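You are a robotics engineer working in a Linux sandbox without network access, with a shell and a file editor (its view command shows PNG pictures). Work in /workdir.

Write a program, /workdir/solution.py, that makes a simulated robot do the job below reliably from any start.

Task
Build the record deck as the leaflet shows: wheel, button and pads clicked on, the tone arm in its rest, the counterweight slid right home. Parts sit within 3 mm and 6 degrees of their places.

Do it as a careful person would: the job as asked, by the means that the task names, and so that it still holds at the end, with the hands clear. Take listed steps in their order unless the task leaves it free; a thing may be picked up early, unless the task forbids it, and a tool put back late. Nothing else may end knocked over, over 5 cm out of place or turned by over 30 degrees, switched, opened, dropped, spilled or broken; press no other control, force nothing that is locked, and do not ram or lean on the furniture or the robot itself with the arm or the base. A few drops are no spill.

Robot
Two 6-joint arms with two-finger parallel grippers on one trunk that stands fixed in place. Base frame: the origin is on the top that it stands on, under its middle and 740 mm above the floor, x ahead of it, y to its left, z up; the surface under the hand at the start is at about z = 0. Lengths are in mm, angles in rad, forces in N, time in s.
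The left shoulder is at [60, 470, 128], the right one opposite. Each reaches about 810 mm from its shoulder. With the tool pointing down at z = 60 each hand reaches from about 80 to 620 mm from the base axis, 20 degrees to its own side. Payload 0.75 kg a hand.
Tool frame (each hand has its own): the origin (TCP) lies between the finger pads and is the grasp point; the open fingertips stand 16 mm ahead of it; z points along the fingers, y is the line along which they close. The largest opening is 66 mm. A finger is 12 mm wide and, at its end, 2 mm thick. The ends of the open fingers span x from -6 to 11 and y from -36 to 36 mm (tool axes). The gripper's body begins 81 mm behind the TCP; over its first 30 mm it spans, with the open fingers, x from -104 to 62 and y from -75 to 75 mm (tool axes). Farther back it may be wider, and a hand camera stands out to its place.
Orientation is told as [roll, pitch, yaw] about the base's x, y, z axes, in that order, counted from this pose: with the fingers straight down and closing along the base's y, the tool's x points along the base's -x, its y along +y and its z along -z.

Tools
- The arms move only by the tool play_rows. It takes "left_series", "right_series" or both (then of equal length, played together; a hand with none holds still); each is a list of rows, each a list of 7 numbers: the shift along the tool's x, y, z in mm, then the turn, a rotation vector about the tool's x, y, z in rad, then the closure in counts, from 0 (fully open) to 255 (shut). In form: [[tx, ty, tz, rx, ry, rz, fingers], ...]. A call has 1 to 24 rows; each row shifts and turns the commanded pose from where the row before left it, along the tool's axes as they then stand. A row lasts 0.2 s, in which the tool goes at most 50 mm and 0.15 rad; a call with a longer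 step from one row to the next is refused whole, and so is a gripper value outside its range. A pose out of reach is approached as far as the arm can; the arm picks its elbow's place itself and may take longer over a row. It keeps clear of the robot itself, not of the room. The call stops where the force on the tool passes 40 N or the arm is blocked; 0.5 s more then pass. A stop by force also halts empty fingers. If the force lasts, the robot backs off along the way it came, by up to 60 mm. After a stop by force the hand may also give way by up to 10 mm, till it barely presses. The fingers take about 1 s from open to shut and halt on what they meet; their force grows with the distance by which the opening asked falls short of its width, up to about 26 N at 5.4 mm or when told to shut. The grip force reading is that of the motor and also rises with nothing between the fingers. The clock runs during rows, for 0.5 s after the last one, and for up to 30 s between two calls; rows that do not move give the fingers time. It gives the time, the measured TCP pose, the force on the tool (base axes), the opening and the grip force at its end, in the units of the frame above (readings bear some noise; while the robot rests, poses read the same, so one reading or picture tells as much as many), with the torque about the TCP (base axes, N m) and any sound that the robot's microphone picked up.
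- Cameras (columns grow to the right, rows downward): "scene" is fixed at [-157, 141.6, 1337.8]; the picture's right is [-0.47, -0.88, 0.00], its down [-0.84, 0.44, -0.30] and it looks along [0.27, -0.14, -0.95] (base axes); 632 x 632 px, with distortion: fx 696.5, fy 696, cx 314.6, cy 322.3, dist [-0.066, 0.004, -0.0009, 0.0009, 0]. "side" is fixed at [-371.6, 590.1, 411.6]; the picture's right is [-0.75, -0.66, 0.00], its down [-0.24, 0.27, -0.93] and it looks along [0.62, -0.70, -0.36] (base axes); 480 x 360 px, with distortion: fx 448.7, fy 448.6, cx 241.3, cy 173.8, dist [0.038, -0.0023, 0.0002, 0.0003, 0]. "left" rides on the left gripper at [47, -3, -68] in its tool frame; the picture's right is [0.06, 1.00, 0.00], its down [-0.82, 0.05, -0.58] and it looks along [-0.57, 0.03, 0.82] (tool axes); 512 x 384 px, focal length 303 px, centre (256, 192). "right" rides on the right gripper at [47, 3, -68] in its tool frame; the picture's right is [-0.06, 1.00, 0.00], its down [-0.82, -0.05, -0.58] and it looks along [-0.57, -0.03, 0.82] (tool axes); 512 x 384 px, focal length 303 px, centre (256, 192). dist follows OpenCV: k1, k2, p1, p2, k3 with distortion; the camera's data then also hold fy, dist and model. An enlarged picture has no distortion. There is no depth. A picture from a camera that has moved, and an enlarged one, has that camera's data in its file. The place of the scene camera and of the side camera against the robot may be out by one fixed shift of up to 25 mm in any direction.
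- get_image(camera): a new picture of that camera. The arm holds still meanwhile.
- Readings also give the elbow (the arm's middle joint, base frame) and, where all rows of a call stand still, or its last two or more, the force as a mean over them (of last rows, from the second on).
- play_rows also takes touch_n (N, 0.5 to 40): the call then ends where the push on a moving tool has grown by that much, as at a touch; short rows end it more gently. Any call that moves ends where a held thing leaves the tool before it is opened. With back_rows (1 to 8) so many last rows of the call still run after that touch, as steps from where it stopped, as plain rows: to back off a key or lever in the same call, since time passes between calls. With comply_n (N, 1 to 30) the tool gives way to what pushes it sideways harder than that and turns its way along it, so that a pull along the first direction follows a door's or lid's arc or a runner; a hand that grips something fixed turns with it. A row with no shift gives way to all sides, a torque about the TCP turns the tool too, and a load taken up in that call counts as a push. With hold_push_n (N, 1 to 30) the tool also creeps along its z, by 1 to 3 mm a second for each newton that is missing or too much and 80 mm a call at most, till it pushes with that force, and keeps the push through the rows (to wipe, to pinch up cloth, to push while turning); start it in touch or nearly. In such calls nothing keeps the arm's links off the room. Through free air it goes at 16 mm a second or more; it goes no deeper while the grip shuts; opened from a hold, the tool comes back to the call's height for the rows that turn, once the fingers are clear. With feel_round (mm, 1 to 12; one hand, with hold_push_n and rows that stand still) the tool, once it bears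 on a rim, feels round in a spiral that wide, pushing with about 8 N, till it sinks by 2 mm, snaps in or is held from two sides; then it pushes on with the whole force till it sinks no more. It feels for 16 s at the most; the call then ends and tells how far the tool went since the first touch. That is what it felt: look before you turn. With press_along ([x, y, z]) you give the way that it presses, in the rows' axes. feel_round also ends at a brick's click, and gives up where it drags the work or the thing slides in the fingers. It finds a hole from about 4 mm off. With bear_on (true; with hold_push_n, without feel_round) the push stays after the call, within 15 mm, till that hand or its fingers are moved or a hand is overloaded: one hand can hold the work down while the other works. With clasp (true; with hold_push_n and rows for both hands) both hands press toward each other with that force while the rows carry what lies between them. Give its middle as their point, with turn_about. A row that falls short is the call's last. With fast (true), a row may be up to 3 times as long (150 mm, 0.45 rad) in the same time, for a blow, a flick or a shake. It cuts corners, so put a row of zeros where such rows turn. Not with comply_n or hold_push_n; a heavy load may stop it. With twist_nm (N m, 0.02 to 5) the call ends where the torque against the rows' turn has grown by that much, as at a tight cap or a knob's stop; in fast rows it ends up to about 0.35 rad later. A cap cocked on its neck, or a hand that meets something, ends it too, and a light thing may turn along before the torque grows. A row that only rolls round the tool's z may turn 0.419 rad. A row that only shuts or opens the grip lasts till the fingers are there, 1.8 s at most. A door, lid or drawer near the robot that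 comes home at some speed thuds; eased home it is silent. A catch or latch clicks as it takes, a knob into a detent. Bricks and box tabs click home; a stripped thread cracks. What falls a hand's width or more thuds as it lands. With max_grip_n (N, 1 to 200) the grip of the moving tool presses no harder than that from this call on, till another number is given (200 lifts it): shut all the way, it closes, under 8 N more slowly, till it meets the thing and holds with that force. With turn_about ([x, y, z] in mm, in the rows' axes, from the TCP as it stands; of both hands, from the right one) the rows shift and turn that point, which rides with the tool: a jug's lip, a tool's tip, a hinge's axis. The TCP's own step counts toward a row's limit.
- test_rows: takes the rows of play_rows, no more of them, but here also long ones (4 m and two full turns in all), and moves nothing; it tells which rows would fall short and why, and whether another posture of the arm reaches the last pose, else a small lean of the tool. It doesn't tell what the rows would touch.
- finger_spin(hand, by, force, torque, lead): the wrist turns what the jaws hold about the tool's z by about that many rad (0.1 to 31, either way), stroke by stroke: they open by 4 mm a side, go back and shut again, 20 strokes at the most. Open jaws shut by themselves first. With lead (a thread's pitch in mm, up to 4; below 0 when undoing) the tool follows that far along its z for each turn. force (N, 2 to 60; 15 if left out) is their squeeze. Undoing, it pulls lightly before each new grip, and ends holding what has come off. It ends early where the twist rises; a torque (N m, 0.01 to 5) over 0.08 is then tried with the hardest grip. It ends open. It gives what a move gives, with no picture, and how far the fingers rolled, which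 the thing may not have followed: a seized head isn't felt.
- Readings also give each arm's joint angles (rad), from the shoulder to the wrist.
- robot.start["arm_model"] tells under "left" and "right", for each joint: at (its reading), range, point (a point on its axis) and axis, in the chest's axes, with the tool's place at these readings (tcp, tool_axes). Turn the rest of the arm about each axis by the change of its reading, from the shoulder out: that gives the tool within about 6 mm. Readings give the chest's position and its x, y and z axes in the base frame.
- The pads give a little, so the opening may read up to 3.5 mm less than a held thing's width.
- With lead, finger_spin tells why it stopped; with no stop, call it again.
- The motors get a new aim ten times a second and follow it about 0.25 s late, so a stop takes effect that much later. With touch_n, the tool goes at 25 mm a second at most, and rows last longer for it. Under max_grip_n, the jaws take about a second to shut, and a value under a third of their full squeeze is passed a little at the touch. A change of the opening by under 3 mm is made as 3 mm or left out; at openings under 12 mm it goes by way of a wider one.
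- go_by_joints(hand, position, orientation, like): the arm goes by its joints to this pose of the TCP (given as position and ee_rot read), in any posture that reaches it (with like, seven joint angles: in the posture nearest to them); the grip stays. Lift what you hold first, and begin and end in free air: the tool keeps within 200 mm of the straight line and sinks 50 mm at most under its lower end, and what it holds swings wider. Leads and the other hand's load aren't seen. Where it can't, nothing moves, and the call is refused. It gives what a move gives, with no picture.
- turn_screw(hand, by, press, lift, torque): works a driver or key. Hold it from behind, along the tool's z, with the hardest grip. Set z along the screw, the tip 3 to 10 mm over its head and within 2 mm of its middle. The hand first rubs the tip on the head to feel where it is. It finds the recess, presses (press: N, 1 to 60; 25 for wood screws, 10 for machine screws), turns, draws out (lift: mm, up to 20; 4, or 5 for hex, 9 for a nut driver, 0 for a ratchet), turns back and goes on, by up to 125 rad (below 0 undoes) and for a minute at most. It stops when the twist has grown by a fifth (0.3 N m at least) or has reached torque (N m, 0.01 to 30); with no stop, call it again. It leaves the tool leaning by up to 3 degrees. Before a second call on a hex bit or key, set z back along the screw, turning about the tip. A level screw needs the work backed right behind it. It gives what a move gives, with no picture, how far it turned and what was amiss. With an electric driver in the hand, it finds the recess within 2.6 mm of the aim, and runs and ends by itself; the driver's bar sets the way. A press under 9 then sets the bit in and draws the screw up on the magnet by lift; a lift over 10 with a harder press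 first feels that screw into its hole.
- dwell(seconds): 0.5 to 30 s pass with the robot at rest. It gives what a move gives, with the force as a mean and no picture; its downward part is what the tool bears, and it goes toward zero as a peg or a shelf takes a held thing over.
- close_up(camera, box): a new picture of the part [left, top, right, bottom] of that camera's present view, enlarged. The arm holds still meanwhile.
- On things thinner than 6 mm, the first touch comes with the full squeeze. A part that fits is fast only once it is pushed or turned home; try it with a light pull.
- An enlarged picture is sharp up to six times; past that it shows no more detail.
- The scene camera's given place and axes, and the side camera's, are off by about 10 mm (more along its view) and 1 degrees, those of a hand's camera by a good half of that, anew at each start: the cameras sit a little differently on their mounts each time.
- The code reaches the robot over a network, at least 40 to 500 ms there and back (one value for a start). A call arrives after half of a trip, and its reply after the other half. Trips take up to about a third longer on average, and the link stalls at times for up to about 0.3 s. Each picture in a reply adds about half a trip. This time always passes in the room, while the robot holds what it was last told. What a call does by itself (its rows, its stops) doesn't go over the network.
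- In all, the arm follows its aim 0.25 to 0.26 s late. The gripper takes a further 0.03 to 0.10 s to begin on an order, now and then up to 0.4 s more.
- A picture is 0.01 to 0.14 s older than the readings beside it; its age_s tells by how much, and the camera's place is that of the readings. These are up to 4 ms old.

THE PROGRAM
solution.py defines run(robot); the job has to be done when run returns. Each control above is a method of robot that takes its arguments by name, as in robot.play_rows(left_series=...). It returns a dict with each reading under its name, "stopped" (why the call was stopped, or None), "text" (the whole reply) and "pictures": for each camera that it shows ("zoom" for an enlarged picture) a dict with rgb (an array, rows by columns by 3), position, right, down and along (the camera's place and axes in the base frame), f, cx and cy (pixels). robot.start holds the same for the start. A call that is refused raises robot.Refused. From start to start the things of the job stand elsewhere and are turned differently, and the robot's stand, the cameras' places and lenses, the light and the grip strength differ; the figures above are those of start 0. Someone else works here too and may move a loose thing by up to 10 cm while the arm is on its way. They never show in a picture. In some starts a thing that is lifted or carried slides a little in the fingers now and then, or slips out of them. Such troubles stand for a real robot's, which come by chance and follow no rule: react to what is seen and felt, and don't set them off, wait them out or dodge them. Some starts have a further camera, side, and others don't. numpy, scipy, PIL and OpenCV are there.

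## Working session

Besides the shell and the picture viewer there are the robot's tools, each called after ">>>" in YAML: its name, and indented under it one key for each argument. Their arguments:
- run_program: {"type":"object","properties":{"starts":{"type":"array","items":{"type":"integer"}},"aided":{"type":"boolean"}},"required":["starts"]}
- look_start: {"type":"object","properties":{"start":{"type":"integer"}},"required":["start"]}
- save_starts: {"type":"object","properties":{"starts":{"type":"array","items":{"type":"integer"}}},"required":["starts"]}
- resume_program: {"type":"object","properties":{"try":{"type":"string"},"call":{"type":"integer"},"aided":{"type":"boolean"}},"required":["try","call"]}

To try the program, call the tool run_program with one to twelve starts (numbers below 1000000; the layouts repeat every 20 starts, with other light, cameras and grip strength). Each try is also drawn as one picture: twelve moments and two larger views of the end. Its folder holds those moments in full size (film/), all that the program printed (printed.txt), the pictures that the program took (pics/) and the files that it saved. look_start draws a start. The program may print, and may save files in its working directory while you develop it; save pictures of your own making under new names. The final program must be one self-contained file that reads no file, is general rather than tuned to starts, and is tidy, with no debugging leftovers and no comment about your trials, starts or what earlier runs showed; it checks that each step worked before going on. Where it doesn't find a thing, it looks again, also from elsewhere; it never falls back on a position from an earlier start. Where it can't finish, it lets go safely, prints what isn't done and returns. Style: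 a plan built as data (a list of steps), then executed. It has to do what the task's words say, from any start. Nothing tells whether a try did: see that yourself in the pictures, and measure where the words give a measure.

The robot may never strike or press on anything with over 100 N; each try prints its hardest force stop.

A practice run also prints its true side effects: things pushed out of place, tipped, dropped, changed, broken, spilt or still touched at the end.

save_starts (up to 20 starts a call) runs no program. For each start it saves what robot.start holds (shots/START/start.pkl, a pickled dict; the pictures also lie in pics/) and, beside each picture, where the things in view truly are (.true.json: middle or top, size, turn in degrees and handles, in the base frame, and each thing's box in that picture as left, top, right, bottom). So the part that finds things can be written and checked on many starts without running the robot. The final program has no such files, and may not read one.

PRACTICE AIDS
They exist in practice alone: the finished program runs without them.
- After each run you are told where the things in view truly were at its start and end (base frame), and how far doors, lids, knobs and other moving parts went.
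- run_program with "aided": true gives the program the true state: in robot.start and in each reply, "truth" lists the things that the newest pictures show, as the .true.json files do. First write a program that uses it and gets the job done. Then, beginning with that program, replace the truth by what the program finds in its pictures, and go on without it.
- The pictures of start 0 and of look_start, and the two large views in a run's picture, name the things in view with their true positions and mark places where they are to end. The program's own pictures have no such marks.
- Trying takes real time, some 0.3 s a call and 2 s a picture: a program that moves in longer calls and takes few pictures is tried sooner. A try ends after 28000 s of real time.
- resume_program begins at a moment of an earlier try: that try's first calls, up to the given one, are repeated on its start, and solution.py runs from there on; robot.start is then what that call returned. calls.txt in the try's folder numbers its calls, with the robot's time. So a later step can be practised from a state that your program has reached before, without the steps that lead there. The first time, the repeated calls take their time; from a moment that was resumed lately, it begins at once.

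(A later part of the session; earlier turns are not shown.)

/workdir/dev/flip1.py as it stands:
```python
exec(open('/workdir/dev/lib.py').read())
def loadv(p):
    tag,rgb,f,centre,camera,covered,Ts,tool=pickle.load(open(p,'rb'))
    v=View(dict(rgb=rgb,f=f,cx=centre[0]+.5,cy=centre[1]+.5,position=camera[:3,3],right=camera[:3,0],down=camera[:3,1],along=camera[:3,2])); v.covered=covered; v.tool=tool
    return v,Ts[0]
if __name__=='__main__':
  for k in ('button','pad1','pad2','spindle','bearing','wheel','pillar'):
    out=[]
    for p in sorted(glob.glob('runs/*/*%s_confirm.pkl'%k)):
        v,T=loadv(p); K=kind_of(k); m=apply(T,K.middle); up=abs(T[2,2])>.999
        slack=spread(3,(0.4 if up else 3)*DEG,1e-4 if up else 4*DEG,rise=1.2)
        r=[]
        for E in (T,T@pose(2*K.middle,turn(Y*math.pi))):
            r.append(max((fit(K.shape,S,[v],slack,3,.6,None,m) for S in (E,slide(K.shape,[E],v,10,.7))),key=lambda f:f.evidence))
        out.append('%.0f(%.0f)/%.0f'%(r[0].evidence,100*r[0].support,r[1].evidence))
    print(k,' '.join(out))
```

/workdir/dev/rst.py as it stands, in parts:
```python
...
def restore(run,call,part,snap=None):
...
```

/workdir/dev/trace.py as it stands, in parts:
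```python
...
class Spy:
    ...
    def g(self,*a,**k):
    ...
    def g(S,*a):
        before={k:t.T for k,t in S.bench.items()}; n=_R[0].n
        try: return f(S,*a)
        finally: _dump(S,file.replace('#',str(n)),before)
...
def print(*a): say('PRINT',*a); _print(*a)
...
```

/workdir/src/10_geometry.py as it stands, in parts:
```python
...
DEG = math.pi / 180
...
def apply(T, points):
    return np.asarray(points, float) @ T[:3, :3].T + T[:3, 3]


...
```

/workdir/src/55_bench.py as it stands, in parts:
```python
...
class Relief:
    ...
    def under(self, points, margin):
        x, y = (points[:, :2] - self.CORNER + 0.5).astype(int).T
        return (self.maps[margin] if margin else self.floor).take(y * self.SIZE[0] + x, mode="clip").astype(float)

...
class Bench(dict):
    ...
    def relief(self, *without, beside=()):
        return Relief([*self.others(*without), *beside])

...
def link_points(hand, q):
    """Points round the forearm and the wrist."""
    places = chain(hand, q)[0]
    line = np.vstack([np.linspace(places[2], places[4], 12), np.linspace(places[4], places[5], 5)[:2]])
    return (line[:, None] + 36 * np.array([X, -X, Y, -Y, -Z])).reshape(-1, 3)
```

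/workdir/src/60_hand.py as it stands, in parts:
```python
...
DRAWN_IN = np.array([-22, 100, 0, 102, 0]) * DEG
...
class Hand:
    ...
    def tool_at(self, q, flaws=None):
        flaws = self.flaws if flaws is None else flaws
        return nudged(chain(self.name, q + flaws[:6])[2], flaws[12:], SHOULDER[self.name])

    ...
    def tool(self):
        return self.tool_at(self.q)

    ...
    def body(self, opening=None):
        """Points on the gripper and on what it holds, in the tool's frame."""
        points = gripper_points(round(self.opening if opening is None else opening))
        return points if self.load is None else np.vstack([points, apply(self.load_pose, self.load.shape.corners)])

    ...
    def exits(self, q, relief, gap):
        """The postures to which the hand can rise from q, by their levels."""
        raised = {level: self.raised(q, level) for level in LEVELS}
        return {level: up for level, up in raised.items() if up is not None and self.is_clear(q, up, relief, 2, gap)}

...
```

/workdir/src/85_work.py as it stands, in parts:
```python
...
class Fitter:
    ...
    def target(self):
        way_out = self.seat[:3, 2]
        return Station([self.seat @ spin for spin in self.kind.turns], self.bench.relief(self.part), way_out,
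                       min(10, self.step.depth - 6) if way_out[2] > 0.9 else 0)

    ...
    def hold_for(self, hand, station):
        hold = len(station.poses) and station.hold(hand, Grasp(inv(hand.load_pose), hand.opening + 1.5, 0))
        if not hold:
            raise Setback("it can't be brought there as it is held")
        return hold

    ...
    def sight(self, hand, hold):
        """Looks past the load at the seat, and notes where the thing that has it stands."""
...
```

```bash
cd /workdir; cat src/72_search* src/82_survey*
```

```text
# ---------------------------------------------------------------- finding loose parts in views from above

Find = collections.namedtuple("Find", "score T support paint")
SIGHT_ANGLES = np.arange(0, 181, 5) * DEG
# The broad parts: on which board and where each is held, and how high it is when it lies loose.
HOLDERS = {"platter": ("left board", pose((40, 0, 20)), 0), "tone arm": ("right board", pose((60, -65, 22)), 2)}
# The least score for a part that is harder to see than the others.
FAINTEST = {KINDS["spindle"]: 22}


def sweep(shape, near, views, reach, yaw, step, hidden=None, rise=0.1):
    """The best fit of a level thing to some top views, within a reach, a yaw and a rise of a pose."""
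    pitch = 1.2 * step / np.linalg.norm(np.ptp(shape.corners[:, :2], axis=0) / 2)
    turns = [near @ pose(rotation=turn(Z * k * pitch)) for k in range(-int(yaw / pitch), int(yaw / pitch) + 1)]
    starts = [level_with(near, slide(shape, turns, view, reach, step, hidden), view) for view in views]
    slack = spread(3 * step, 1e-4, 2 * pitch, rise=rise)
    return max((fit(shape, T, views, slack, 3 * step, step, hidden) for T in [near, *starts]), key=lambda f: f.evidence)


def paints_in(view, things):
    """For each paint, how well (0 to 1) each pixel has it, unless it is a known thing's own.

    The neutral paints have to differ from the ground that they are seen against.
    """
    r, g, b = cv2.split(np.log(view.blurred(0.8) + 6))
    warm, yellow, light = r - g, g - b, g - np.median(g[view.covered == 0])
    ground, strange = np.zeros_like(view.covered), np.zeros_like(g)
    for k, thing in enumerate(sorted(things, key=lambda thing: thing.corners[:, 2].max()), 1):
        ground[view.filled_by(thing.shape, thing.T)] = k
    for k in np.unique(ground[view.covered == 0]):
        here = (ground == k) & (view.covered == 0)
        strange[here] = np.hypot(*(tone[here] - np.median(tone[here]) for tone in (warm, yellow)))
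    steel = ramp(strange, 0.07, 0.16) * ramp(warm + yellow, 0.6, 0.35)
    dull = ramp(warm + yellow, 1.3, 0.7)
    paints = np.array([ramp(warm, 0.8, 1.1) * ramp(warm - yellow, 0.3, 0.6),
                       ramp(yellow - warm, 0.35, 0.6) * ramp(yellow, 0.35, 0.5),
                       dull * ramp(light, -0.4, -0.9),
                       np.maximum(steel * ramp(light, 0.5, 0.2), 0.6 * dull * ramp(light, -0.2, -0.6)),
                       steel * ramp(light, -0.1, 0.2),
                       steel * ramp(light, -1.2, -0.7)])
    for thing in things:
        for paint in {min(solid.paint, BLACK) for solid in thing.shape.solids if solid.paint is not None}:
            paints[paint:paint + 1 if paint < BLACK else None, view.filled_by(thing.shape, thing.T, 2)] = 0
    return paints


@functools.lru_cache(None)
def stencils(kind):
    """A part seen from SIGHT_ANGLES off its axis: points about its middle, tangents, paints, the outline's length."""
    found = []
    for angle in SIGHT_ANGLES:
        eye = kind.middle + turn(Y * angle) @ (330 * Z)
        (edges, tangents), (faces, areas, paints) = kind.shape.outline(eye, 1.0), kind.shape.painted(eye, 2.0)
        on_edges = np.arange(56) * len(edges) // 56
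        on_faces = np.searchsorted(np.cumsum(areas), (np.arange(32) + 0.5) / 32 * areas.sum())
        found.append((np.vstack([edges[on_edges], faces[on_faces]]) - kind.middle,
                      np.vstack([tangents[on_edges], np.tile(X, (32, 1))]), np.r_[[-1] * 56, paints[on_faces]], len(edges)))
    return [np.array(column) for column in zip(*found)]


@functools.lru_cache(None)
def attitudes(kind):
    """Directions that a part's axis may have, and by how much those in which it rests are favoured."""
    pitch = 4.2 / np.linalg.norm(kind.shape.corners - kind.middle, axis=1).max()
    rests = [angle_between(rest[:3, 2], Z) for rest in kind.rests]
    tilts = [(tilt, 1.0) for tilt in {0.0, *rests}] + [(tilt, 0.85) for tilt in np.arange(pitch, math.pi - pitch / 2, pitch)]
    found = [(turn(Z * yaw) @ turn(Y * tilt) @ Z, favour) for tilt, favour in tilts
             for yaw in np.linspace(0, 2 * math.pi, 1 + int(2 * math.pi * math.sin(tilt) / pitch), endpoint=False)]
    return [np.array(column) for column in zip(*found)]


class Search:
    """Looks in some top views for small parts, by the paints and edges that the known things don't explain."""

    def __init__(self, things, views):
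        self.things, self.views = list(things), views
        self.hidden, self.relief = hidden_by(things), Relief(things)
        self.maps = {view: EdgeMap(view, 0.75 * view.eye[2] / view.f, paints_in(view, things)) for view in views}
        self.crowds = {edges: self.unexplained(edges) for edges in self.maps.values()}

    def unexplained(self, edges):
        """How densely edges on the table that belong to no known thing lie round each pixel."""
        strength = edges.strength.copy()
        for thing in self.things:
            for pixel in seen_edges(thing.shape, thing.T, edges.view, 1.0)[2]:
                cv2.circle(strength, np.round((pixel + 0.5) * edges.factor - 0.5).astype(int), 2, 0, -1)
        strength *= cv2.resize(np.uint8(edges.view.filled_by(TABLE, np.eye(4))), strength.shape[::-1])
        return cv2.GaussianBlur(np.maximum(strength - 0.35, 0), (0, 0), 7)

    def spots(self, kind, edges, crowd):
        """The pixels round which a part's paints and unexplained edges crowd."""
        shown = edges.maps[edges.BINS:].astype(np.float32) / 255
        promise = crowd * np.min([cv2.GaussianBlur(np.maximum(shown[solid.paint] - edges.UNSEEN, 0), (0, 0), 5)
                                  for solid in kind.shape.solids if solid.paint is not None], axis=0)
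        for _ in range(5):
            _, most, _, at = cv2.minMaxLoc(promise)
            if most < 0.001:
                return
            cv2.circle(promise, at, 16, 0, -1)
            yield (np.array(at) + 0.5) / edges.factor

    def guesses(self, kind, edges, pixel):
        """A few unlike poses, with their scores, in which a part matches what is seen near a pixel."""
        view, (axes, favours), (points, tangents, paints, lengths) = edges.view, attitudes(kind), stencils(kind)
        spot = view.on_level(pixel, 15 + self.relief.under(view.on_level(pixel[None], 20), 0)[0])
        sight = unit(view.eye - spot)
        sideways = unit(np.cross(axes, sight))
        frames = np.stack([np.cross(sideways, axes), sideways, axes], axis=1)
        angle = np.round(np.arccos(axes @ sight) / SIGHT_ANGLES[1]).astype(int)
        scale, reach = view.f / (view.eye[2] - spot[2]), max(13, 0.3 * np.ptp(kind.shape.corners[:, 2]))
        supports, shifts = edges.match(spot + points[angle] @ frames, tangents[angle] @ frames, reach * scale, paints[angle])
        scores = favours * np.sqrt(lengths[angle]) * (supports - 0.25)
        for _ in range(3):
            k = scores.argmax()
            middle = spot + view.camera[:3, :2] @ shifts[k] / scale
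            yield scores[k], self.dropped(kind, pose(middle, frames[k].T) @ pose(-kind.middle), view.eye)
            scores = np.where(axes @ axes[k] > 0.85, -np.inf, scores)

    def dropped(self, kind, T, eye):
        """Pose T, shifted along the line of sight till the part lies on what is under it."""
        sight = eye - apply(T, kind.middle)
        for _ in range(3):
            T = shifted(T, -sight / sight[2] * self.relief.gap(apply(T, kind.shape.corners), 0))
        return T

    def showing(self, points):
        return [view for view in self.views if view.shows(view.pixels(points)).any()]

    def paint_share(self, shape, T):
        """How much of what the views would show of a part has its paint."""
        right = whole = 1e-6
        for view in self.showing(apply(T, shape.corners)):
            points, areas, paints = shape.painted(apply(inv(T), view.eye), 2.0)
            pixels = view.pixels(apply(T, points))
            seen = view.shows(pixels) & ~self.hidden(apply(T, points), view.eye)
            x, y = ((pixels[seen] + 0.5) * self.maps[view].factor).astype(int).T
            right += areas[seen] @ self.maps[view].maps[EdgeMap.BINS + paints[seen], y, x] / 255
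            whole += areas[seen].sum()
        return right / whole

    def measured(self, kind, T, tilt=8 * DEG, rise=4):
        """Fits a small part to all views that show it."""
        middle = apply(T, kind.middle)
        slack = spread(4, tilt, 1e-4 if kind.is_round else 20 * DEG, T[:3, 2])
        slack[2, 2] = rise ** 2
        best = max((fit(kind.shape, T @ spin, self.showing(around(middle, 8)), slack, 3.5, 1.2, self.hidden, middle)
                    for spin in (ANY_TURN[:1] if kind.is_round else ANY_TURN[:12:3])), key=lambda f: f.evidence)
        paint = self.paint_share(kind.shape, best.T)
        return Find(best.evidence * paint, best.T, best.support, paint)

    def righted(self, kind, find):
        """A find, turned the right way up if it is upside down and fits nearly as well so."""
        if find.T[2, 2] > -0.9:
            return find
        return max(find, self.measured(kind, find.T @ kind.flip), key=lambda f: f.score * (1 if f.T[2, 2] > 0 else 0.6))

    def at_rest(self, kind, find):
        """The part's pose, on its floor and upright if the views allow that."""
        middle, axis = apply(find.T, kind.middle), find.T[:3, 2]
        upright = abs(axis[2]) > math.cos(9 * DEG)
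        T = nudged(find.T, np.r_[0, 0, 0, turn_of(swing(axis, np.sign(axis[2]) * Z)) * upright], middle)
        eye = np.mean([view.eye for view in self.showing(around(middle, 8))] or [middle + Z], axis=0)
        rested = self.measured(kind, self.dropped(kind, T, eye), (0.2 if upright else 4) * DEG, 0.6)
        return rested.T if rested.score > 0.8 * find.score else find.T

    def finds(self, kind, count):
        """Those of the most promising places of a kind of small part that bear a closer look."""
        guesses = [guess for edges, crowd in self.crowds.items() for pixel in self.spots(kind, edges, crowd)
                   for guess in self.guesses(kind, edges, pixel)]
        chosen = []
        for _, T in sorted(guesses, key=lambda guess: -guess[0]):
            if len(chosen) < count and all(norm(apply(T, kind.middle) - apply(other, kind.middle)) > 5
                                           or T[:3, 2] @ other[:3, 2] < 0.95 for other in chosen):
                chosen.append(T)
        least, finds = FAINTEST.get(kind, 46), [self.righted(kind, self.measured(kind, T)) for T in chosen]
        return [find for find in finds if find.score > least and find.support > 0.3 and find.paint > 0.38]

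    def place_small(self, parts):
        """Gives those of some small parts that are found. A kind whose best place another takes has to wait."""
        kinds = collections.Counter(kind_of(part.name) for part in parts)
        offers = [(find, kind) for kind, number in kinds.items() for find in self.finds(kind, 5 + 3 * number)]
        known = [thing for thing in self.things if any(thing.name == step.part for step in PLAN)]
        placed, waiting = [], set()
        for find, kind in sorted(offers, key=lambda offer: -offer[0].score):
            skins = [solid.skin(4) for solid in kind.shape.solids]
            core = apply(find.T, np.vstack([points - 2 * normals for points, normals in skins]))
            rivals = [part for part in known + placed if part.shape.depth(apply(inv(part.T), core)).max() > 1]
            part = next((part for part in parts if kind_of(part.name) is kind and part not in placed), None)
            if any(rival in placed and kind_of(rival.name) is not kind for rival in rivals):
                waiting.add(kind)
            elif part and not rivals and kind not in waiting:
                part.T = self.at_rest(kind, find)
                placed.append(part)
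        return placed


def place_broad(part, known, views):
    """Tells whether the platter or the tone arm is found where it was, or lying on a board or the table near by."""
    hidden, low = hidden_by(known), HOLDERS[part.name][2]
    views = [view for view in views if view.shows(view.pixels(around(part.corners, 30))).any()]
    best = sweep(part.shape, part.T, views, 15, 8 * DEG, 2, hidden)
    for z in (part.T[2, 3], 8 + low, low) if best.support < 0.4 else ():
        near = pose((*part.T[:2, 3], z), turn(Z * heading(part.T)))
        rough = sweep(part.shape, near, views, 130, 60 * DEG, 4, hidden).T
        best = max(best, sweep(part.shape, rough, views, 6, 3 * DEG, 2, hidden), key=lambda f: f.evidence)
    is_found = best.support > 0.35 and best.evidence > 60
    part.T = best.T if is_found else part.T
    return is_found


def place_parts(parts, known, views):
    """Looks for some parts in top views, among the known things; gives those that aren't found."""
    missing, known = list(parts), list(known)
    for view, thing in itertools.product(views, known):
        if thing.shape in (LEAFLET, POST, ARM_BASE):
            view.cover(thing.shape, thing.T)
    placed = [part for part in missing if part.name in HOLDERS and place_broad(part, known, views)]
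    while True:
        known, missing = known + placed, [part for part in missing if part not in placed]
        small = [part for part in missing if part.name not in HOLDERS]
        placed = small and Search(known, views).place_small(small)
        if not placed:
            return missing
# ---------------------------------------------------------------- finding out where everything is

TABLE_SPOTS = np.array([(x, y, 0.0) for x in range(-20, 661, 20) for y in range(-560, 561, 20)])
# What has to be kept clear of before it has been seen: parts anywhere, and something tall at the far side.
ANY_PART = block((-100, -700, 0), (790, 700, 90))
ANY_STAND = block((600, -330, 0), (790, 330, 280))
# Where the other big things are looked for, from the plinth; how far round that; the support that they need.
FURNITURE = {"left board": (LEFT_BOARD, (30, 280), 90, 0.45), "right board": (RIGHT_BOARD, (30, -280), 90, 0.4),
             "leaflet": (LEAFLET, (290, 0), 150, 0.3)}
# What one more view of a spot is worth, by the number of views that show it already.
VIEW_WORTH = np.array([1, 0.6, 0.08, 0.02])


def in_sight(view, points, relief):
    """Which points a view shows from steeply above, with nothing in the way."""
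    rays = (view.eye - points) / (view.eye - points)[:, 2:]
    seen = view.shows(view.pixels(points), 12) & (np.hypot(rays[:, 0], rays[:, 1]) < 0.9)
    for rise in (12, 25, 50, 90, 160, 240):
        seen &= relief.under(points + rise * rays, 2) < points[:, 2] + rise
    return seen


class Survey:
    """Looks over the bench, and keeps the top views that it has taken."""

    def __init__(self, shop):
        self.shop, self.bench, self.views = shop, shop.bench, []

    def look_over(self, points, weights, count, distance=330):
        """Takes up to so many top views, from where they show most that is new of some weighted points."""
        relief, sights, offers = self.bench.relief(), self.bench.relief(self.bench.get("unseen")), []
        for hand in self.shop.hands:
            hand.set_opening(FULL_OPENING)
            outlook = hand.outlook()
            for x, y, yaw in itertools.product(range(100, 581, 80), range(-560, 561, 80), (0, 50, -50)):
                T = hand.viewpoint(np.array([x, y, 0]), yaw * DEG, -15 * DEG, distance)
                q, outlook.camera = hand.posture(T), T @ hand.mount()
                if q is not None and strain(q) < 2 and hand.is_clear(q, q, relief, 18, 22):
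                    offers.append((hand, T, outlook.eye, in_sight(outlook, points, sights)))
        eyes, chosen = [view.eye for view in self.views], []
        counts = sum((in_sight(view, points, sights) for view in self.views), np.zeros(len(points), int))
        for _ in range(count):
            worth = weights * VIEW_WORTH[np.minimum(counts, 3)]
            offers = [offer for offer in offers if all(norm(offer[2] - eye) > 80 for eye in eyes)]
            best = max(offers, key=lambda offer: worth @ offer[3], default=None)
            if best is None or worth @ best[3] < 0.03 * weights.sum():
                break
            eyes, chosen, counts = eyes + [best[2]], chosen + [best], counts + best[3]
        for hand, T, *_ in sorted(chosen, key=lambda offer: (offer[0].name, offer[2][1])):
            with contextlib.suppress(Setback):
                self.shop.go(hand, T)
                self.views.append(hand.mosaic())

    def look_round(self, things, reach, count, **options):
        """Looks over the table within a reach of some things, the nearest part of it first."""
        points = TABLE_SPOTS + np.outer(self.bench.relief(self.bench.get("unseen")).under(TABLE_SPOTS, 0) + 12, Z)
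        ways = [np.linalg.norm(np.maximum(abs(points - thing.corners.mean(axis=0)) - np.ptp(thing.corners, axis=0) / 2, 0)[:, :2], axis=1)
                for thing in things]
        weights = ramp(np.min(ways, axis=0), reach, reach / 3)
        self.look_over(points[weights > 0], weights[weights > 0], count, **options)

    def lay_out(self):
        """Tells whether the plinth, the boards and the leaflet are each found, roughly, in one of the views."""
        def found(name, shape, near, reach, support):
            rough = [(sweep(shape, near, [view], reach, 15 * DEG, 5).T, view) for view in self.views]
            best, view = max(((sweep(shape, T, [view], 30, 4 * DEG, 3, rise=20), view) for T, view in rough),
                             key=lambda pair: pair[0].evidence)
            if best.support > support:
                self.bench.add(name, shape, level_with(near, best.T, view))
            return best.support > support

        return found("plinth", PLINTH, pose((300, 0, DECK_HEIGHT)), 170, 0.48) and all(
            found(name, shape, self.bench["plinth"].T @ pose((*place, -DECK_HEIGHT)), *more)
            for name, (shape, place, *more) in FURNITURE.items())

    def overview(self):
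        """Finds the big things with the scene camera, or else with the hands from high above."""
        self.bench.add("post", POST, np.eye(4))
        self.bench.add("unseen", Shape(ANY_PART, ANY_STAND), np.eye(4))
        for hand in self.shop.hands:
            self.bench.add(hand.name + " base", ARM_BASE, pose(SHOULDER[hand.name] * (1, 1, 0)))
        for hand in self.shop.hands:
            with contextlib.suppress(Setback):
                self.shop.park(hand)
        height, width = np.shape(self.shop.robot.start["pictures"]["scene"]["rgb"])[:2]
        picture = self.shop.robot.close_up(camera="scene", box=[0, 0, width, height])["pictures"]["zoom"]
        self.views.append(top_view([View(picture)], np.array([-50, -650]), np.array([1050, 650]), 0.7))
        for _ in range(3):
            if self.lay_out():
                self.views.clear()
                return self.bench.add("unseen", Shape(ANY_PART), np.eye(4))
            self.look_round([Thing("middle", PLINTH, pose((350, 0, 0)))], 400, 3, distance=430)
        raise Setback("the plinth, the boards and the leaflet aren't all seen")

    def find(self, parts, near):
        """Finds loose parts in views taken ever farther round some things, each in two views if that can be had.

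        Gives those that stay missing.
        """
        unseen = self.bench.get("unseen")
        for reach, count in ((170, 3), (300, 4), (900, 6), (900, 6), (0, 0)):
            missing = place_parts(parts, self.bench.others(*parts, unseen), self.views)
            self.bench.update((part.name, part) for part in parts if part not in missing)
            if missing:
                if count:
                    self.look_round(near, reach, count)
                continue
            middles, sights = np.array([part.corners.mean(axis=0) for part in parts]), self.bench.relief(*parts, unseen)
            seldom, before = sum(in_sight(view, middles, sights) for view in self.views) < 2, len(self.views)
            if seldom.any() and 0 < reach < 900:
                self.look_over(middles[seldom], np.ones(seldom.sum()), min(count, seldom.sum()))
            if len(self.views) == before:
                break
            parts = list(itertools.compress(parts, seldom))
        return missing

    def take_stock(self):
        """Measures the big things and finds all parts."""
        boards = [self.bench["left board"], self.bench["right board"]]
        self.look_round(boards, 170, 7)
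        for thing in map(self.bench.get, FURNITURE):
            best = sweep(thing.shape, thing.T, self.views, 25, 3 * DEG, 2, hidden_by([self.bench["plinth"]]))
            thing.T = best.T if best.support > 0.3 else thing.T
        held = {name: self.bench[board].T @ place for name, (board, place, _) in HOLDERS.items()}
        missing = self.find([Thing(step.part, kind_of(step.part).shape, held.get(step.part)) for step in PLAN], boards)
        if missing:
            raise Setback("not found: " + ", ".join(part.name for part in missing))
        del self.bench["unseen"]

    def locate(self, part):
        """Finds a part anew, and any other loose one that is seen to have left its place."""
        loose = [self.bench[step.part] for step in PLAN if step.part not in self.bench.seated and step.part != part.name]
        self.look_round([part], 150, 2)
        gone = []
        for thing in loose:
            middle, hidden = thing.corners.mean(axis=0), hidden_by(self.bench.others(thing, part))
            views = [view for view in self.views if in_sight(view, middle[None], self.bench.relief(thing, part))[0]]
            if views and fit(thing.shape, thing.T, views, spread(1.5, 2 * DEG), 2.5, 1.2, hidden, middle).support < 0.3:
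                gone.append(thing)
        if part in self.find([part, *gone], [part, *gone]):
            raise Setback("it isn't found")
```

```bash
cd /workdir; cat dev/rst.py; cat tmp/p7.py; cat dev/trace.py; cat tmp/p6.py; cat tmp/p5.py
```

```text
# restore(run, call, step name[, snapshot number of the last inspect])
__name__='x'; exec(open('/workdir/dev/svl.py').read()); exec(open('/workdir/dev/flip1.py').read())
def restore(run,call,part,snap=None):
    shop,D=loadsv(run); calls=pickle.load(open(run+'/calls.pkl','rb')); B=shop.bench
    for st in PLAN:
        if st.part==part: break
        B[st.part].T=B[st.onto].T@st.seat; B.seated[st.part]=st
    for name,kw,r in calls[:call]:
        if 'left_position' in r:
            for h in shop.hands: h.note(r); h.aim=h.told
    f=Fitter(shop,st); hand=None
    if snap:
        v,T=loadv(glob.glob(run+'/v%03d_*.pkl'%snap)[0]); hand=min(shop.hands,key=lambda h:norm(h.tool[:3,3]-v.tool[:3,3])); hand.load,hand.load_pose=f.part,inv(v.tool)@T
    return shop,f,hand,calls
exec(open('/workdir/dev/rst.py').read())
shop,f,h,calls=restore('runs/039_start72',136,'bearing',5)
hold=f.hold_for(h,f.target()); print('q',(h.q/DEG).round(),'tool',h.tool[:3,3].round(),h.tool[:3,2].round(2),'hold q',(hold.q/DEG).round())
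def transit(goal,relief):
    print('goal',(goal/DEG).round(),h.tool_at(goal)[:3,3].round())
    for name,q,gap in(('here',h.q,-4),('goal',goal,0)):
        for l in LEVELS:
            up=h.raised(q,l); print(name,l,None if up is None else ((up/DEG).round(),h.is_clear(q,up,relief,2,gap)))
    first,last=(np.r_[q[0],DRAWN_IN] for q in(h.q,goal))
    print([[h.is_clear(q,first,relief,m,22) for q in h.exits(h.q,relief,-4).values()] for m in(18,2)],[[h.is_clear(last,q,relief,m,22) for q in h.exits(goal,relief,0).values()] for m in(18,2)],h.is_clear(first,last,relief,2,22))
    sys.exit()
h.transit=transit; shop.park=lambda *a:0
f.sight(h,hold)
# dev only: logging, snapshots, checkpoints
import pickle, time, os, sys, traceback, json
np.set_printoptions(precision=1,suppress=True,linewidth=200)
U6=np.array([1,1,1,DEG,DEG,DEG])
_LOG=open('log.txt','w',buffering=1); _D=[0]; _R=[None]; _FITS=[]; _N=[0]
CFG=json.load(open('/workdir/dev/cfg.json'))
def say(*a): _LOG.write(' '*_D[0]+' '.join(str(x) for x in a)+'\n')
def fmt(v): return '('+' '.join('%.1f'%x for x in v)+')'
class Spy:
    def __init__(s,robot): s.r=robot; s.start=robot.start; s.Refused=robot.Refused; s.n=0; s.log=[]; s.truth={}; s.clock=0; _R[0]=s
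    def __getattr__(s,name):
        f=getattr(s.r,name)
        def call(**kw):
            r=f(**kw); s.n+=1; s.clock=r.get('clock',s.clock)
            s.log.append((name,kw,{k:v for k,v in r.items() if k not in('pictures',)}))
            extra=' '.join(l for l in r['text'].split('\n') if not l.startswith(('left_','right_','chest','clock','left joints','right joints','truth','stops so far'))).strip()
            if extra and name not in('get_image','close_up'): say('#',s.n,name,'|',extra[:300])
            return r
        return call
_fit=fit
def fit(shape,T,views,*a,**k):
    r=_fit(shape,T,views,*a,**k); _FITS.append((shape,T,views,r)); return r
def snap(v,items,tag,hidden=None):
    im=np.clip(255*(v.rgb[:,:,::-1]/255)**.75,0,255).astype(np.uint8).copy()
    for shape,T in items:
        for p in seen_edges(shape,T,v,.5)[2]: x,y=np.round(p).astype(int); im[y,x]=(255,0,255)
    _N[0]+=1; n='v%03d_%s'%(_N[0],tag.replace(' ','')); cv2.putText(im,n,(4,14),0,.5,(0,255,255),1); cv2.imwrite(n+'.jpg',im)
    if CFG.get('pkl'): pickle.dump((tag,v.rgb.astype(np.uint8),v.f,v.centre,v.camera,v.covered,[T for _,T in items],getattr(v,'tool',None)),open(n+'.pkl','wb'))
def traced(cls,name,post=None,shot=False):
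    f=getattr(cls,name)
    def g(self,*a,**k):
        n0=len(_FITS); r=None; err=''
        _D[0]+=1
        try: r=f(self,*a,**k); return r
        except Setback as e: err='!! '+str(e)[:80]; raise
        finally:
            _D[0]-=1; extra=''
            if shot and len(_FITS)>n0:
                k_=[i for i,x in enumerate(_FITS[n0:]) if x[3] is r]; sh,T0,vs,(T,s,ev,_)=_FITS[n0+k_[0]] if k_ else max(_FITS[n0:],key=lambda x:x[3][2]); extra='s%.2f%s d%s'%(s,' h%d'%k_[0] if k_ else '',fmt(difference(T,_FITS[n0][1])/U6))
                tag=getattr(getattr(self,'part',None) or a[0],'name','')
                for v in vs: snap(v,[(sh,T)],tag+'_'+name)
                extra+=' v%d'%_N[0]; del _FITS[n0:]
            try: p=post(self,r,*a,**k) if post else ''
            except Exception as e: p='(post %s)'%e
            say(name,'#%d'%_R[0].n,extra,p,err)
    setattr(cls,name,g)
def _end(h,goal): return fmt(apply(inv(goal),h.held[:3,3]))+' rot'+fmt(turn_of(inv(goal)@h.held)/DEG)
def _F(h): return 'F'+fmt(h.reply[h.name+'_ft_force'])
traced(Shop,'confirm',shot=True); traced(Shop,'refit',lambda s,r,t,*a:'rot'+fmt(turn_of(t.T)/DEG),shot=True)
traced(Fitter,'inspect',lambda s,r,h,**k:'open %.1f'%h.opening,shot=True)
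traced(Fitter,'standing_out',lambda s,r,h:str(r if r is None else round(r,1)),shot=True)
traced(Fitter,'take',lambda s,r,c:'%s cost %.1f lean %.0f w%.0f op%.0f short%d tool%s'%(c.hand.name,c.cost,angle_between(c.grasp.tool[:3,2],-Z)/DEG,c.grasp.width,c.take.opening,c.leave.short,fmt(c.grasp.tool[:3,3])))
traced(Fitter,'set_down'); traced(Fitter,'press'); traced(Fitter,'press_braced'); traced(Fitter,'approach',lambda s,r,t,*a:'%s cost %.1f q%s'%(t.hand.name,t.cost,fmt(t.take.q/DEG))); traced(Fitter,'squeeze'); traced(Shop,'face')
traced(Fitter,'slip_on',lambda s,r,h,g:'%s %s %s'%(r,_path(h,h.load_pose,s.mouth@g),_F(h)))
_E=[]; _ease=Hand.ease
def _ease2(s,change,loose,rows=6,bend=0.):
    try: _ease(s,change,loose,rows,bend)
    finally: _E.append((s.tool,float(norm(np.linalg.pinv(s.levers(s.tool[:3,3])[:3].T)@(bend*STIFFNESS)))*1e3))
Hand.ease=_ease2
def _path(s,rider,goal):
    o=' '.join(fmt(apply(inv(goal),(T@rider)[:3,3]))+('%.0f'%F if F else '') for T,F in _E); del _E[:]; return o
traced(Hand,'settle',lambda s,r,rider,g,*a:_path(s,rider,g))
traced(Hand,'drive',lambda s,r,rider,g,*a:_path(s,rider,g)+' '+_F(s))
_wo=Calibration.work_out
def _wo2(s): r=_wo(s); say('cal',s.solve(),[h.name for h in r]); del _FITS[:]; return r
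Calibration.work_out=_wo2
_let=Fitter.let_go
def _let_go(s,h,o):
    if h.load: say('let go at',_end(h,s.seat),_F(h))
    _let(s,h,o)
_drive=Hand.drive
def _drive2(s,*a):
    r=_drive(s,*a)
    if CFG.get('drivepic'): snap(s.look(),[],'driven')
    return r
Hand.drive=_drive2
Fitter.let_go=_let_go
def checkpoint(shop,tag):
    st=dict(things={k:t.T for k,t in shop.bench.items()},seated=shop.bench.seated,hands=[{k:getattr(h,k) for k in('flaws','told_mount','aim','closure','trim')} for h in shop.hands],call=_R[0].n+CFG.get('base',0))
    pickle.dump(st,open('ck_%s.pkl'%tag.replace(' ',''),'wb')); say('== CHECKPOINT',tag,'call',st['call'],'clock',_R[0].clock)
def _pp(parts,known,views):
    t0=time.process_time(); r=_pp0(parts,known,views); del _FITS[:]
    say('place_parts',len(views),'views; missing',[p.name for p in r],'%.0fs'%(time.process_time()-t0),' '.join(p.name+fmt(p.corners.mean(0)) for p in parts if p not in r)); return r
_pp0=place_parts; place_parts=_pp
def pack(v): return dict(rgb=cv2.imencode('.png',np.clip(v.rgb,0,255).astype(np.uint8))[1],covered=np.packbits(v.covered),f=v.f,centre=v.centre,camera=v.camera)
def _dump(S,name,before):
    shop=S.shop; pickle.dump(dict(before=before,after={k:t.T for k,t in shop.bench.items()},seated=list(shop.bench.seated),views=[pack(v) for v in S.views],flaws=[h.flaws for h in shop.hands],mounts=[h.told_mount for h in shop.hands],start={k:v for k,v in shop.robot.start.items() if k!='pictures'}),open(name,'wb'))
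def _dumping(name,file):
    f=getattr(Survey,name)
    def g(S,*a):
        before={k:t.T for k,t in S.bench.items()}; n=_R[0].n
        try: return f(S,*a)
        finally: _dump(S,file.replace('#',str(n)),before)
    setattr(Survey,name,g)
_dumping('take_stock','survey.pkl'); _dumping('locate','locate#.pkl')
_run=run
def experiment(robot): _run(robot)
_print=print
def print(*a): say('PRINT',*a); _print(*a)
_att=Fitter.attempt
def _att2(s,work,attempts=7): say('==',s.step.part,work.__name__,'clock',_R[0].clock,'cpu %.0f'%time.process_time()); return _att(s,work,CFG.get('attempts',attempts))
Fitter.attempt=_att2
traced(Fitter,'true_up'); traced(Fitter,'pinch'); traced(Fitter,'back_off'); traced(Survey,'locate',lambda s,r,p:fmt(p.corners.mean(0))); traced(Fitter,'put_aside')
def run(robot):
    robot=Spy(robot); t0=time.time()
    try: experiment(robot)
    except Exception: say(traceback.format_exc()); print('FAILED',traceback.format_exc()[-300:])
    pickle.dump(robot.log,open('calls.pkl','wb')); import resource; say('calls',robot.n,'real',time.time()-t0,'cpu',time.process_time(),'MB',resource.getrusage(resource.RUSAGE_SELF).ru_maxrss//1024)
__name__='x'; exec(open('/workdir/dev/svl.py').read())
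for p in sorted(glob.glob('runs/*/survey.pkl')):
    D=pickle.load(open(p,'rb')); s=int(p.split('start')[1].split('/')[0]); th=true_things(load_truth(s%20)); W=D['after']['plinth']@inv(th['plinth'].T)
    print(s,*[(k,(difference(D[w][k],W@th[k].T)/[1,1,1,DEG,DEG,DEG])[[0,1,5]].round().tolist()) for k,w in (('leaflet','before'),('leaflet','after'),('left board','after'),('right board','after'))])
shop,D=loadsv('runs/039_start65'); sheet([v for v in D['views'] if v.eye[0]>380][:4],[shop.bench['leaflet']],'tmp/m.png')
__name__='x'; exec(open('/workdir/dev/svl.py').read())
NM={v:k for k,v in KINDS.items()}
shop,D=loadsv(sys.argv[1]); B=shop.bench; views=D['views'][:int(sys.argv[2])]
parts=[B.get(s.part) or Thing(s.part,kind_of(s.part).shape,None) for s in PLAN]; known=B.others(*parts,B.get('unseen'))
_f=Search.finds; _m=Search.measured
def finds(s,kind,n):
    L=[]; s.measured=lambda *a,**k:(L.append(_m(s,*a,**k)),L[-1])[1]; r=_f(s,kind,n); del s.measured
    if NM[kind] in sys.argv[3:]: print('  ',NM[kind],len(r),' '.join('%s%.0f/%.0f/%.0f'%(apply(f.T,kind.middle).round().astype(int),f.score,100*f.support,100*f.paint) for f in L))
    return r
Search.finds=finds; _p=Search.place_small
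def ps(s,parts): r=_p(s,parts); print('pass',[p.name for p in r]); return r
Search.place_small=ps
print([p.name for p in place_parts(parts,known,views)])
```

```bash
cd /workdir; cat src/30_views*
```

```text
# ---------------------------------------------------------------- pictures and edge fitting

class View:
    """One undistorted picture with the pose of its camera (x right, y down, z along)."""

    def __init__(self, picture, camera=None):
        self.rgb = np.asarray(picture["rgb"])
        self.f, self.centre = float(picture["f"]), np.array([picture["cx"], picture["cy"]]) - 0.5
        axes = Rotation.from_matrix(np.c_[picture["right"], picture["down"], picture["along"]]).as_matrix()
        self.told = pose(picture["position"], axes)
        self.camera = self.told if camera is None else camera
        self.size = np.array(self.rgb.shape[1::-1])
        self.covered = np.zeros(self.rgb.shape[:2], np.uint8)

    @property
    def eye(self):
        return self.camera[:3, 3]

    def pixels(self, points):
        p = apply(inv(self.camera), points)
        return self.centre + self.f * p[..., :2] / np.maximum(p[..., 2:], 1.0)

    def on_level(self, pixels, z):
        """Where the rays through some pixels meet the level z."""
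        flat = (np.asarray(pixels, float) - self.centre) / self.f
        rays = np.concatenate([flat, np.ones_like(flat[..., :1])], axis=-1) @ self.camera[:3, :3].T
        return self.eye + rays * (z - self.eye[2]) / rays[..., 2:]

    def shows(self, pixels, margin=2):
        inside = ((pixels > margin) & (pixels < self.size - 1 - margin)).all(axis=-1)
        at = np.clip(np.round(pixels), 0, self.size - 1).astype(int)
        return inside & (self.covered[at[..., 1], at[..., 0]] == 0)

    def filled_by(self, shape, T, margin=0):
        """The pixels that a shape fills, with a margin round them."""
        filled = np.zeros_like(self.covered)
        for solid in shape.solids:
            for corners in solid.pieces():
                hull = cv2.convexHull(np.round(np.clip(self.pixels(apply(T, corners)), -9999, 9999)).astype(np.int32))
                cv2.fillConvexPoly(filled, hull, 1)
                cv2.polylines(filled, [hull], True, 1, max(1, round(2 * margin)))
        return filled > 0

    def cover(self, shape, T):
        self.covered |= self.filled_by(shape, T, self.f / 100)

    def box_round(self, pixels):
        """A box for an enlarged picture that holds these pixels."""
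        low, high = np.clip(pixels.min(axis=0), 0, self.size), np.clip(pixels.max(axis=0), 0, self.size)
        size = self.size * np.clip(((high - low) / self.size).max(), 1 / 6, 1)
        corner = np.clip((low + high - size) / 2, 0, self.size - size)
        return [int(round(v)) for v in (*corner, *(corner + size))]

    @functools.lru_cache(14)
    def blurred(self, blur):
        return cv2.GaussianBlur(np.float32(self.rgb), (0, 0), blur)

    def colours(self, pixels, blur=0.8):
        grid = np.asarray(pixels, np.float32).reshape(len(pixels), -1, 2)
        found = cv2.remap(self.blurred(blur), grid, None, cv2.INTER_LINEAR, borderMode=cv2.BORDER_REPLICATE)
        return found.reshape(*np.shape(pixels)[:-1], 3)

    def trace(self, points, tangents):
        """Pixels and unit normals of edge points, and which of them the picture shows."""
        pixels = self.pixels(points)
        along = self.pixels(points + 0.05 * tangents) - pixels
        length = np.linalg.norm(along, axis=1) * np.linalg.norm(points - self.eye, axis=1) / (0.05 * self.f)
        keep = self.shows(pixels) & (length > 0.2)
        return pixels, unit(along)[:, ::-1] * (1, -1), keep

    def slopes(self, pixels, normals, reach):
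        """Offsets along each normal, and the edge strength (0 to 1) at each of them."""
        pitch = max(0.5, reach / 16)
        blur = 0.8 if pitch < 1 else 1.5 if pitch < 2 else 3.0
        offsets = np.arange(-round(reach / pitch) - 2, round(reach / pitch) + 3) * pitch
        line = pixels[:, None] + offsets[:, None] * normals[:, None]
        side = normals[:, None, ::-1] * (2 * blur, -2 * blur)
        colour = sum(self.colours(line + k * side, blur) for k in (-1, 0, 1)) / 3
        slope = np.linalg.norm(colour[:, 2:] - colour[:, :-2], axis=2) * blur / (2 * pitch)
        slope *= self.shows(line[:, 1:-1], 1)
        return offsets[1:-1], slope


def edge_peaks(view, pixels, normals, reach):
    """The places (sub-pixel) and strengths of the edges that cross each normal."""
    offsets, slope = view.slopes(pixels, normals, reach)
    left, mid, right = slope[:, :-2], slope[:, 1:-1], slope[:, 2:]
    peak = (mid >= left) & (mid > right) & (left > 0) & (right > 0)
    shift = 0.5 * (left - right) / np.minimum(left - 2 * mid + right, -1e-6)
    places = offsets[1:-1] + np.where(peak, shift, 0) * (offsets[1] - offsets[0])
    strength = np.maximum(mid - 1.0, 0)
    return places, np.where(peak, strength / (strength + 6.0), 0)


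def edge_rows(view, points, normals, about):
    """How the pixels of points move along their normals under a step about a point."""
    p = apply(inv(view.camera), points)
    pull = np.c_[normals, -(normals * p[:, :2]).sum(axis=1) / p[:, 2]] * view.f / p[:, 2:]
    pull = pull @ view.camera[:3, :3].T
    return np.c_[pull, np.cross(points - about, pull)]


def seen_edges(shape, T, view, step, hidden=None):
    points, tangents = shape.outline(apply(inv(T), view.eye), step)
    points, tangents = apply(T, points), tangents @ T[:3, :3].T
    pixels, normals, keep = view.trace(points, tangents)
    if hidden is not None and keep.any():
        keep[keep] = ~hidden(points[keep], view.eye)
    return points[keep], tangents[keep], pixels[keep], normals[keep]


Fit = collections.namedtuple("Fit", "T support evidence information")


def fit(shape, T, views, slack, reach, step=1.0, hidden=None, about=None):
    """Moves a shape from pose T onto the edges in some views.

    slack is the 6 x 6 covariance of the step (shift, turn about the point `about`), and
    reach is how far off, in mm, the edges may lie at first. Gives the pose, the edges' mean support
    (0 to 1), the length of those that are seen less of those that are missed, and the information
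    matrix that they gave. Edges that lie in the dark aren't missed.
    """
    start, stiffness = T, np.linalg.inv(slack)
    centre = apply(inv(T), T[:3, 3] if about is None else about)
    finest = min((norm(T[:3, 3] - v.eye) / v.f for v in views), default=1.0)
    rounds = max(2, int(math.log(max(reach / (2.5 * finest), 1)) / math.log(1.7)) + 3)
    for level in range(rounds):
        about, measured, light = apply(T, centre), [], []
        for view in views:
            points, _, pixels, normals = seen_edges(shape, T, view, step, hidden)
            if len(points) < 6:
                continue
            width = max(2.5, reach / 1.7 ** level * view.f / np.median(np.linalg.norm(points - view.eye, axis=1)))
            measured.append((edge_rows(view, points, normals, about), width,
                             *edge_peaks(view, pixels, normals, 1.5 * width)))
            light.append(view.colours(pixels, 3.0).max(axis=1))
        if not measured:
            return Fit(start, 0.0, 0.0, np.zeros((6, 6)))
        drift = np.r_[about - apply(start, centre), turn_of(T[:3, :3] @ start[:3, :3].T)]
        move = np.zeros(6)
        for spread in (0.6, 0.5, 0.4, 0.33):
            information, gain, scores = np.zeros((6, 6)), np.zeros(6), []
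            for rows, width, places, strength in measured:
                sigma = spread * width
                weight = strength * np.exp(-0.5 * ((places - (rows @ move)[:, None]) / sigma) ** 2)
                scores.append(weight.max(axis=1))
                total = weight.sum(axis=1)
                target = (weight * places).sum(axis=1) / (total + 1e-9)
                trust = scores[-1] / (scores[-1] + 0.25) / (4 * sigma ** 2)
                information += rows.T @ (rows * trust[:, None])
                gain += rows.T @ (trust * target)
            move = np.linalg.solve(information + stiffness, gain - stiffness @ drift)
        T, scores = nudged(T, move, about), np.concatenate(scores)
    lit = np.maximum(np.clip((np.concatenate(light) - 15) / 30, 0.05, 1), scores)
    return Fit(T, float(scores.sum() / lit.sum()), step * float((scores - 0.25 * lit).sum()), information)


def spread(shift, tilt, spin=None, axis=Z, rise=None):
    """A covariance for a step: shift in mm (rise: along the axis), tilt and spin about the axis in rad."""
    along = np.outer(axis, axis)
    across = np.eye(3) - along
    C = np.zeros((6, 6))
    C[:3, :3] = shift ** 2 * across + (shift if rise is None else rise) ** 2 * along
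    C[3:, 3:] = tilt ** 2 * across + (tilt if spin is None else spin) ** 2 * along
    return C


class EdgeMap:
    """Edge strength by direction, in a shrunk picture; maps of some paints may follow as further layers."""

    BINS, UNSEEN = 12, 0.2

    def __init__(self, view, shrink, paints=()):
        self.view, self.shrink = view, min(1.0, shrink)
        size = np.round(view.size * self.shrink).astype(int)
        self.factor = size / view.size
        small = cv2.GaussianBlur(cv2.resize(np.float32(view.rgb), size, interpolation=cv2.INTER_AREA), (0, 0), 0.7)
        gx, gy = (cv2.Scharr(small, cv2.CV_32F, *d) / 32 for d in ((1, 0), (0, 1)))
        xx, yy, xy = (gx * gx).sum(axis=2), (gy * gy).sum(axis=2), (gx * gy).sum(axis=2)
        slope, direction = np.sqrt(xx + yy), 0.5 * np.arctan2(2 * xy, xx - yy)
        slope = np.maximum(slope - np.maximum(1.0, 0.6 * cv2.blur(slope, (7, 7))), 0)
        covered = cv2.resize(view.covered.astype(np.float32), size, interpolation=cv2.INTER_AREA) > 0.3
        self.strength = np.where(covered, 0, slope / (slope + 3.0))
        maps = []
        for k in range(self.BINS):
            fitting = (self.strength * np.cos(direction - k * math.pi / self.BINS) ** 8).astype(np.float32)
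            maps.append(cv2.GaussianBlur(cv2.dilate(fitting, np.ones((2, 2))), (0, 0), 0.7))
        maps += [cv2.resize(paint, size, interpolation=cv2.INTER_AREA) * ~covered for paint in paints]
        self.maps = np.round(255 * np.maximum(maps, self.UNSEEN * covered)).astype(np.uint8)

    def match(self, points, tangents, reach, paints=-1):
        """For each of some outlines: its best support, and the shift within reach (pixels) that gives it.

        Points for which a paint's number is given lie on a face, not on an edge.
        """
        r = max(1, int(reach * self.shrink))
        padded = np.pad(self.maps, ((0, 0), (2 * r, 2 * r), (2 * r, 2 * r)), constant_values=255 * self.UNSEEN)
        windows = np.lib.stride_tricks.sliding_window_view(padded, (2 * r + 1, 2 * r + 1), axis=(1, 2))
        pixels, normals, _ = self.view.trace(points.reshape(-1, 3), tangents.reshape(-1, 3))
        bins = np.round(np.arctan2(normals[:, 1], normals[:, 0]) / math.pi * self.BINS).astype(int) % self.BINS
        bins = np.where(np.ravel(paints) < 0, bins, self.BINS + np.ravel(paints))
        last = np.array(windows.shape[2:0:-1]) - 1
        x, y = np.clip(np.round((pixels + 0.5) * self.factor) + r, 0, last).astype(int).T
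        kind = np.min_scalar_type(255 * points.shape[1])
        total = np.array([windows[tuple(places)].sum(axis=0, dtype=kind).ravel()
                          for places in np.reshape([bins, y, x], (3, *points.shape[:2])).swapaxes(0, 1)])
        y, x = np.divmod(total.argmax(axis=1), 2 * r + 1)
        return total.max(axis=1) / (255 * points.shape[1]), np.c_[x - r, y - r] / self.factor


def outlines(shape, poses, view, step, hidden=None):
    """The points and the tangents of a shape's seen edges at some poses, equally many for each."""
    edges = [seen_edges(shape, T, view, step, hidden)[:2] for T in poses]
    count = max(6, max(len(points) for points, _ in edges))
    return np.stack([np.array(edge)[:, np.arange(count) * len(edge[0]) // count] if len(edge[0])
                     else np.broadcast_to(view.eye, (2, count, 3)) for edge in edges], axis=1)


def slide(shape, poses, view, reach, step=1.5, hidden=None):
    """The best of some poses, once each is shifted across the view by up to reach mm to where the edges match."""
    scale = view.f / apply(inv(view.camera), apply(poses[0], shape.corners.mean(axis=0)))[2]
    supports, shifts = EdgeMap(view, 1.5 / step / scale).match(*outlines(shape, poses, view, step, hidden), reach * scale)
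    return shifted(poses[supports.argmax()], view.camera[:3, :2] @ shifts[supports.argmax()] / scale)


def level_with(other, T, view):
    """Pose T, shifted along the line of sight to the height of another."""
    return pose(view.on_level(view.pixels(T[:3, 3]), other[2, 3]), T[:3, :3])


def top_view(views, low, high, scale):
    """Pictures from one place, pieced together as if the camera had looked straight down on a part of the table."""
    eye, size = views[0].eye, np.round(np.subtract(high, low) * scale).astype(int)
    cy, cx = (high - eye[:2]) * scale
    top = View(dict(rgb=np.zeros((*size, 3), np.float32), f=scale * eye[2], cx=cx, cy=cy, position=eye, right=-Y, down=-X, along=-Z))
    points = top.on_level(np.dstack(np.meshgrid(*map(np.arange, top.size))), 0)
    total = np.zeros(size, np.float32)
    for view in views:
        pixels = view.pixels(points).astype(np.float32)
        inner = cv2.distanceTransform(np.pad(1 - view.covered[2:-2, 2:-2], 2), cv2.DIST_L1, 3)
        weight = cv2.remap(inner, pixels, None, cv2.INTER_LINEAR)
        top.rgb += weight[..., None] * cv2.remap(np.float32(view.rgb), pixels, None, cv2.INTER_LINEAR)
        total += weight
    top.rgb = np.round(top.rgb / np.maximum(total, 1e-6)[..., None]).astype(np.uint8)
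    top.covered = cv2.dilate((total < 1).astype(np.uint8), np.ones((7, 7)))
    return top
```

```bash
cd /workdir; cat > tmp/p8.py <<'E'
exec(open('/workdir/dev/rst.py').read())
shop,f,h,calls=restore('runs/039_start72',136,'bearing',5)
hold=f.hold_for(h,f.target()); print('q',(h.q/DEG).round(),'tool',h.tool[:3,3].round(),h.tool[:3,2].round(2),'hold q',(hold.q/DEG).round())
def why(a,b,relief,m,gap):
    worst=None
    for q in np.linspace(a,b,60):
        P=np.vstack([apply(h.tool_at(q),h.body()),link_points(h.name,q)]); g=P[:,2]-relief.under(P,m); k=g.argmin()
        if worst is None or g[k]<worst[0]: worst=(g[k],P[k].round(),'link' if k>=len(h.body()) else 'body',(q/DEG).round())
    return worst
def transit(goal,relief):
    print('goal',(goal/DEG).round(),h.tool_at(goal)[:3,3].round())
    ups,overs=h.exits(h.q,relief,-4),h.exits(goal,relief,0)
    first,last=(np.r_[q[0],DRAWN_IN] for q in(h.q,goal))
    print('last',h.tool_at(last)[:3,3].round(),'first',h.tool_at(first)[:3,3].round())
    for l,q in overs.items(): print(l,why(last,q,relief,2,22))
    for l,q in ups.items(): print(l,why(q,first,relief,2,22))
    print(why(first,last,relief,2,22))
    sys.exit()
h.transit=transit; shop.park=lambda *a:0
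f.sight(h,hold)
E
python3 tmp/p8.py; grep -n "no clear way" -B6 runs/039_start64/log.txt | cut -c1-200 | head -30
```

```text
q [104.  11. 118. -36.  68. 125.] tool [  93. -136.   67.] [ 0.62 -0.   -0.79] hold q [ 81.  40.  75. -40.  75. -68.]
goal [ 88.  45.  53. -38.  92. -75.] [205.  48. 111.]
last [  78. -237.  290.] first [  10. -241.  291.]
0 (np.float64(-300.7797797131471), array([ 28.,  22., 299.]), 'body', array([ 88.,  15.,  74., -21.,  97., -42.]))
70 (np.float64(-300.7797797131471), array([ 28.,  22., 299.]), 'body', array([ 88.,  15.,  74., -21.,  97., -42.]))
100 (np.float64(-295.47625782839503), array([ 32.,  15., 305.]), 'body', array([ 88.,  14.,  73., -20.,  98., -42.]))
130 (np.float64(-285.45601694471446), array([ 35.,   9., 315.]), 'body', array([ 88.,  13.,  71., -20., 100., -42.]))
170 (np.float64(-263.7155864878018), array([ 30.,  19., 336.]), 'body', array([ 88.,  17.,  62., -23., 104., -50.]))
220 (np.float64(-270.66182752374357), array([ 28.,  21., 329.]), 'body', array([ 88.,  24.,  52., -31., 107., -68.]))
0 (np.float64(47.4910687689545), array([  99., -136.,   47.]), 'body', array([104.,  11., 118., -36.,  68., 125.]))
70 (np.float64(69.99999999999997), array([  99., -136.,   70.]), 'body', array([104.,   8., 117., -35.,  72., 122.]))
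100 (np.float64(100.00000000000007), array([  99., -136.,  100.]), 'body', array([104.,   5., 114., -34.,  76., 119.]))
130 (np.float64(130.00000000000009), array([  99., -136.,  130.]), 'body', array([104.,   2., 111., -34.,  80., 115.]))
170 (np.float64(169.99999999999991), array([  99., -136.,  170.]), 'body', array([104.,  -0., 106., -33.,  87., 111.]))
220 (np.float64(215.7821809634674), array([  41., -396.,  391.]), 'link', array([104.,  -2.,  98., -33.,  94., 105.]))
(np.float64(217.44424867828286), array([  63., -527.,  392.]), 'link', array([ 93., -22., 100.,   0., 102.,   0.]))
8- let go at (-146.6 -133.0 -8.6) rot(20.7 -78.5 24.5) F(0.3 -1.1 -0.1)
9- confirm #101 s0.57 d(-0.7 -0.6 -0.4 -0.1 0.1 -0.1) v3  
10-set_down #101   
11- confirm #106 s0.66 d(-0.8 -0.1 0.4 0.0 -0.0 -0.1) v4  
12- inspect #111 s0.66 h8 d(0.9 -0.1 -0.6 0.4 0.9 0.2) v5 open 22.8 
13-take #111  right cost 9.3 lean 42 w24 op42 short4 tool(6.1 0.0 31.8) 
14:PRINT bearing: the right arm has no clear way
15-back_off #115   
16-inspect #116 s0.62 h9 d(0.0 0.0 -0.1 -0.1 0.1 -0.0) v6 open 22.8 
17:PRINT bearing: the right arm has no clear way
```

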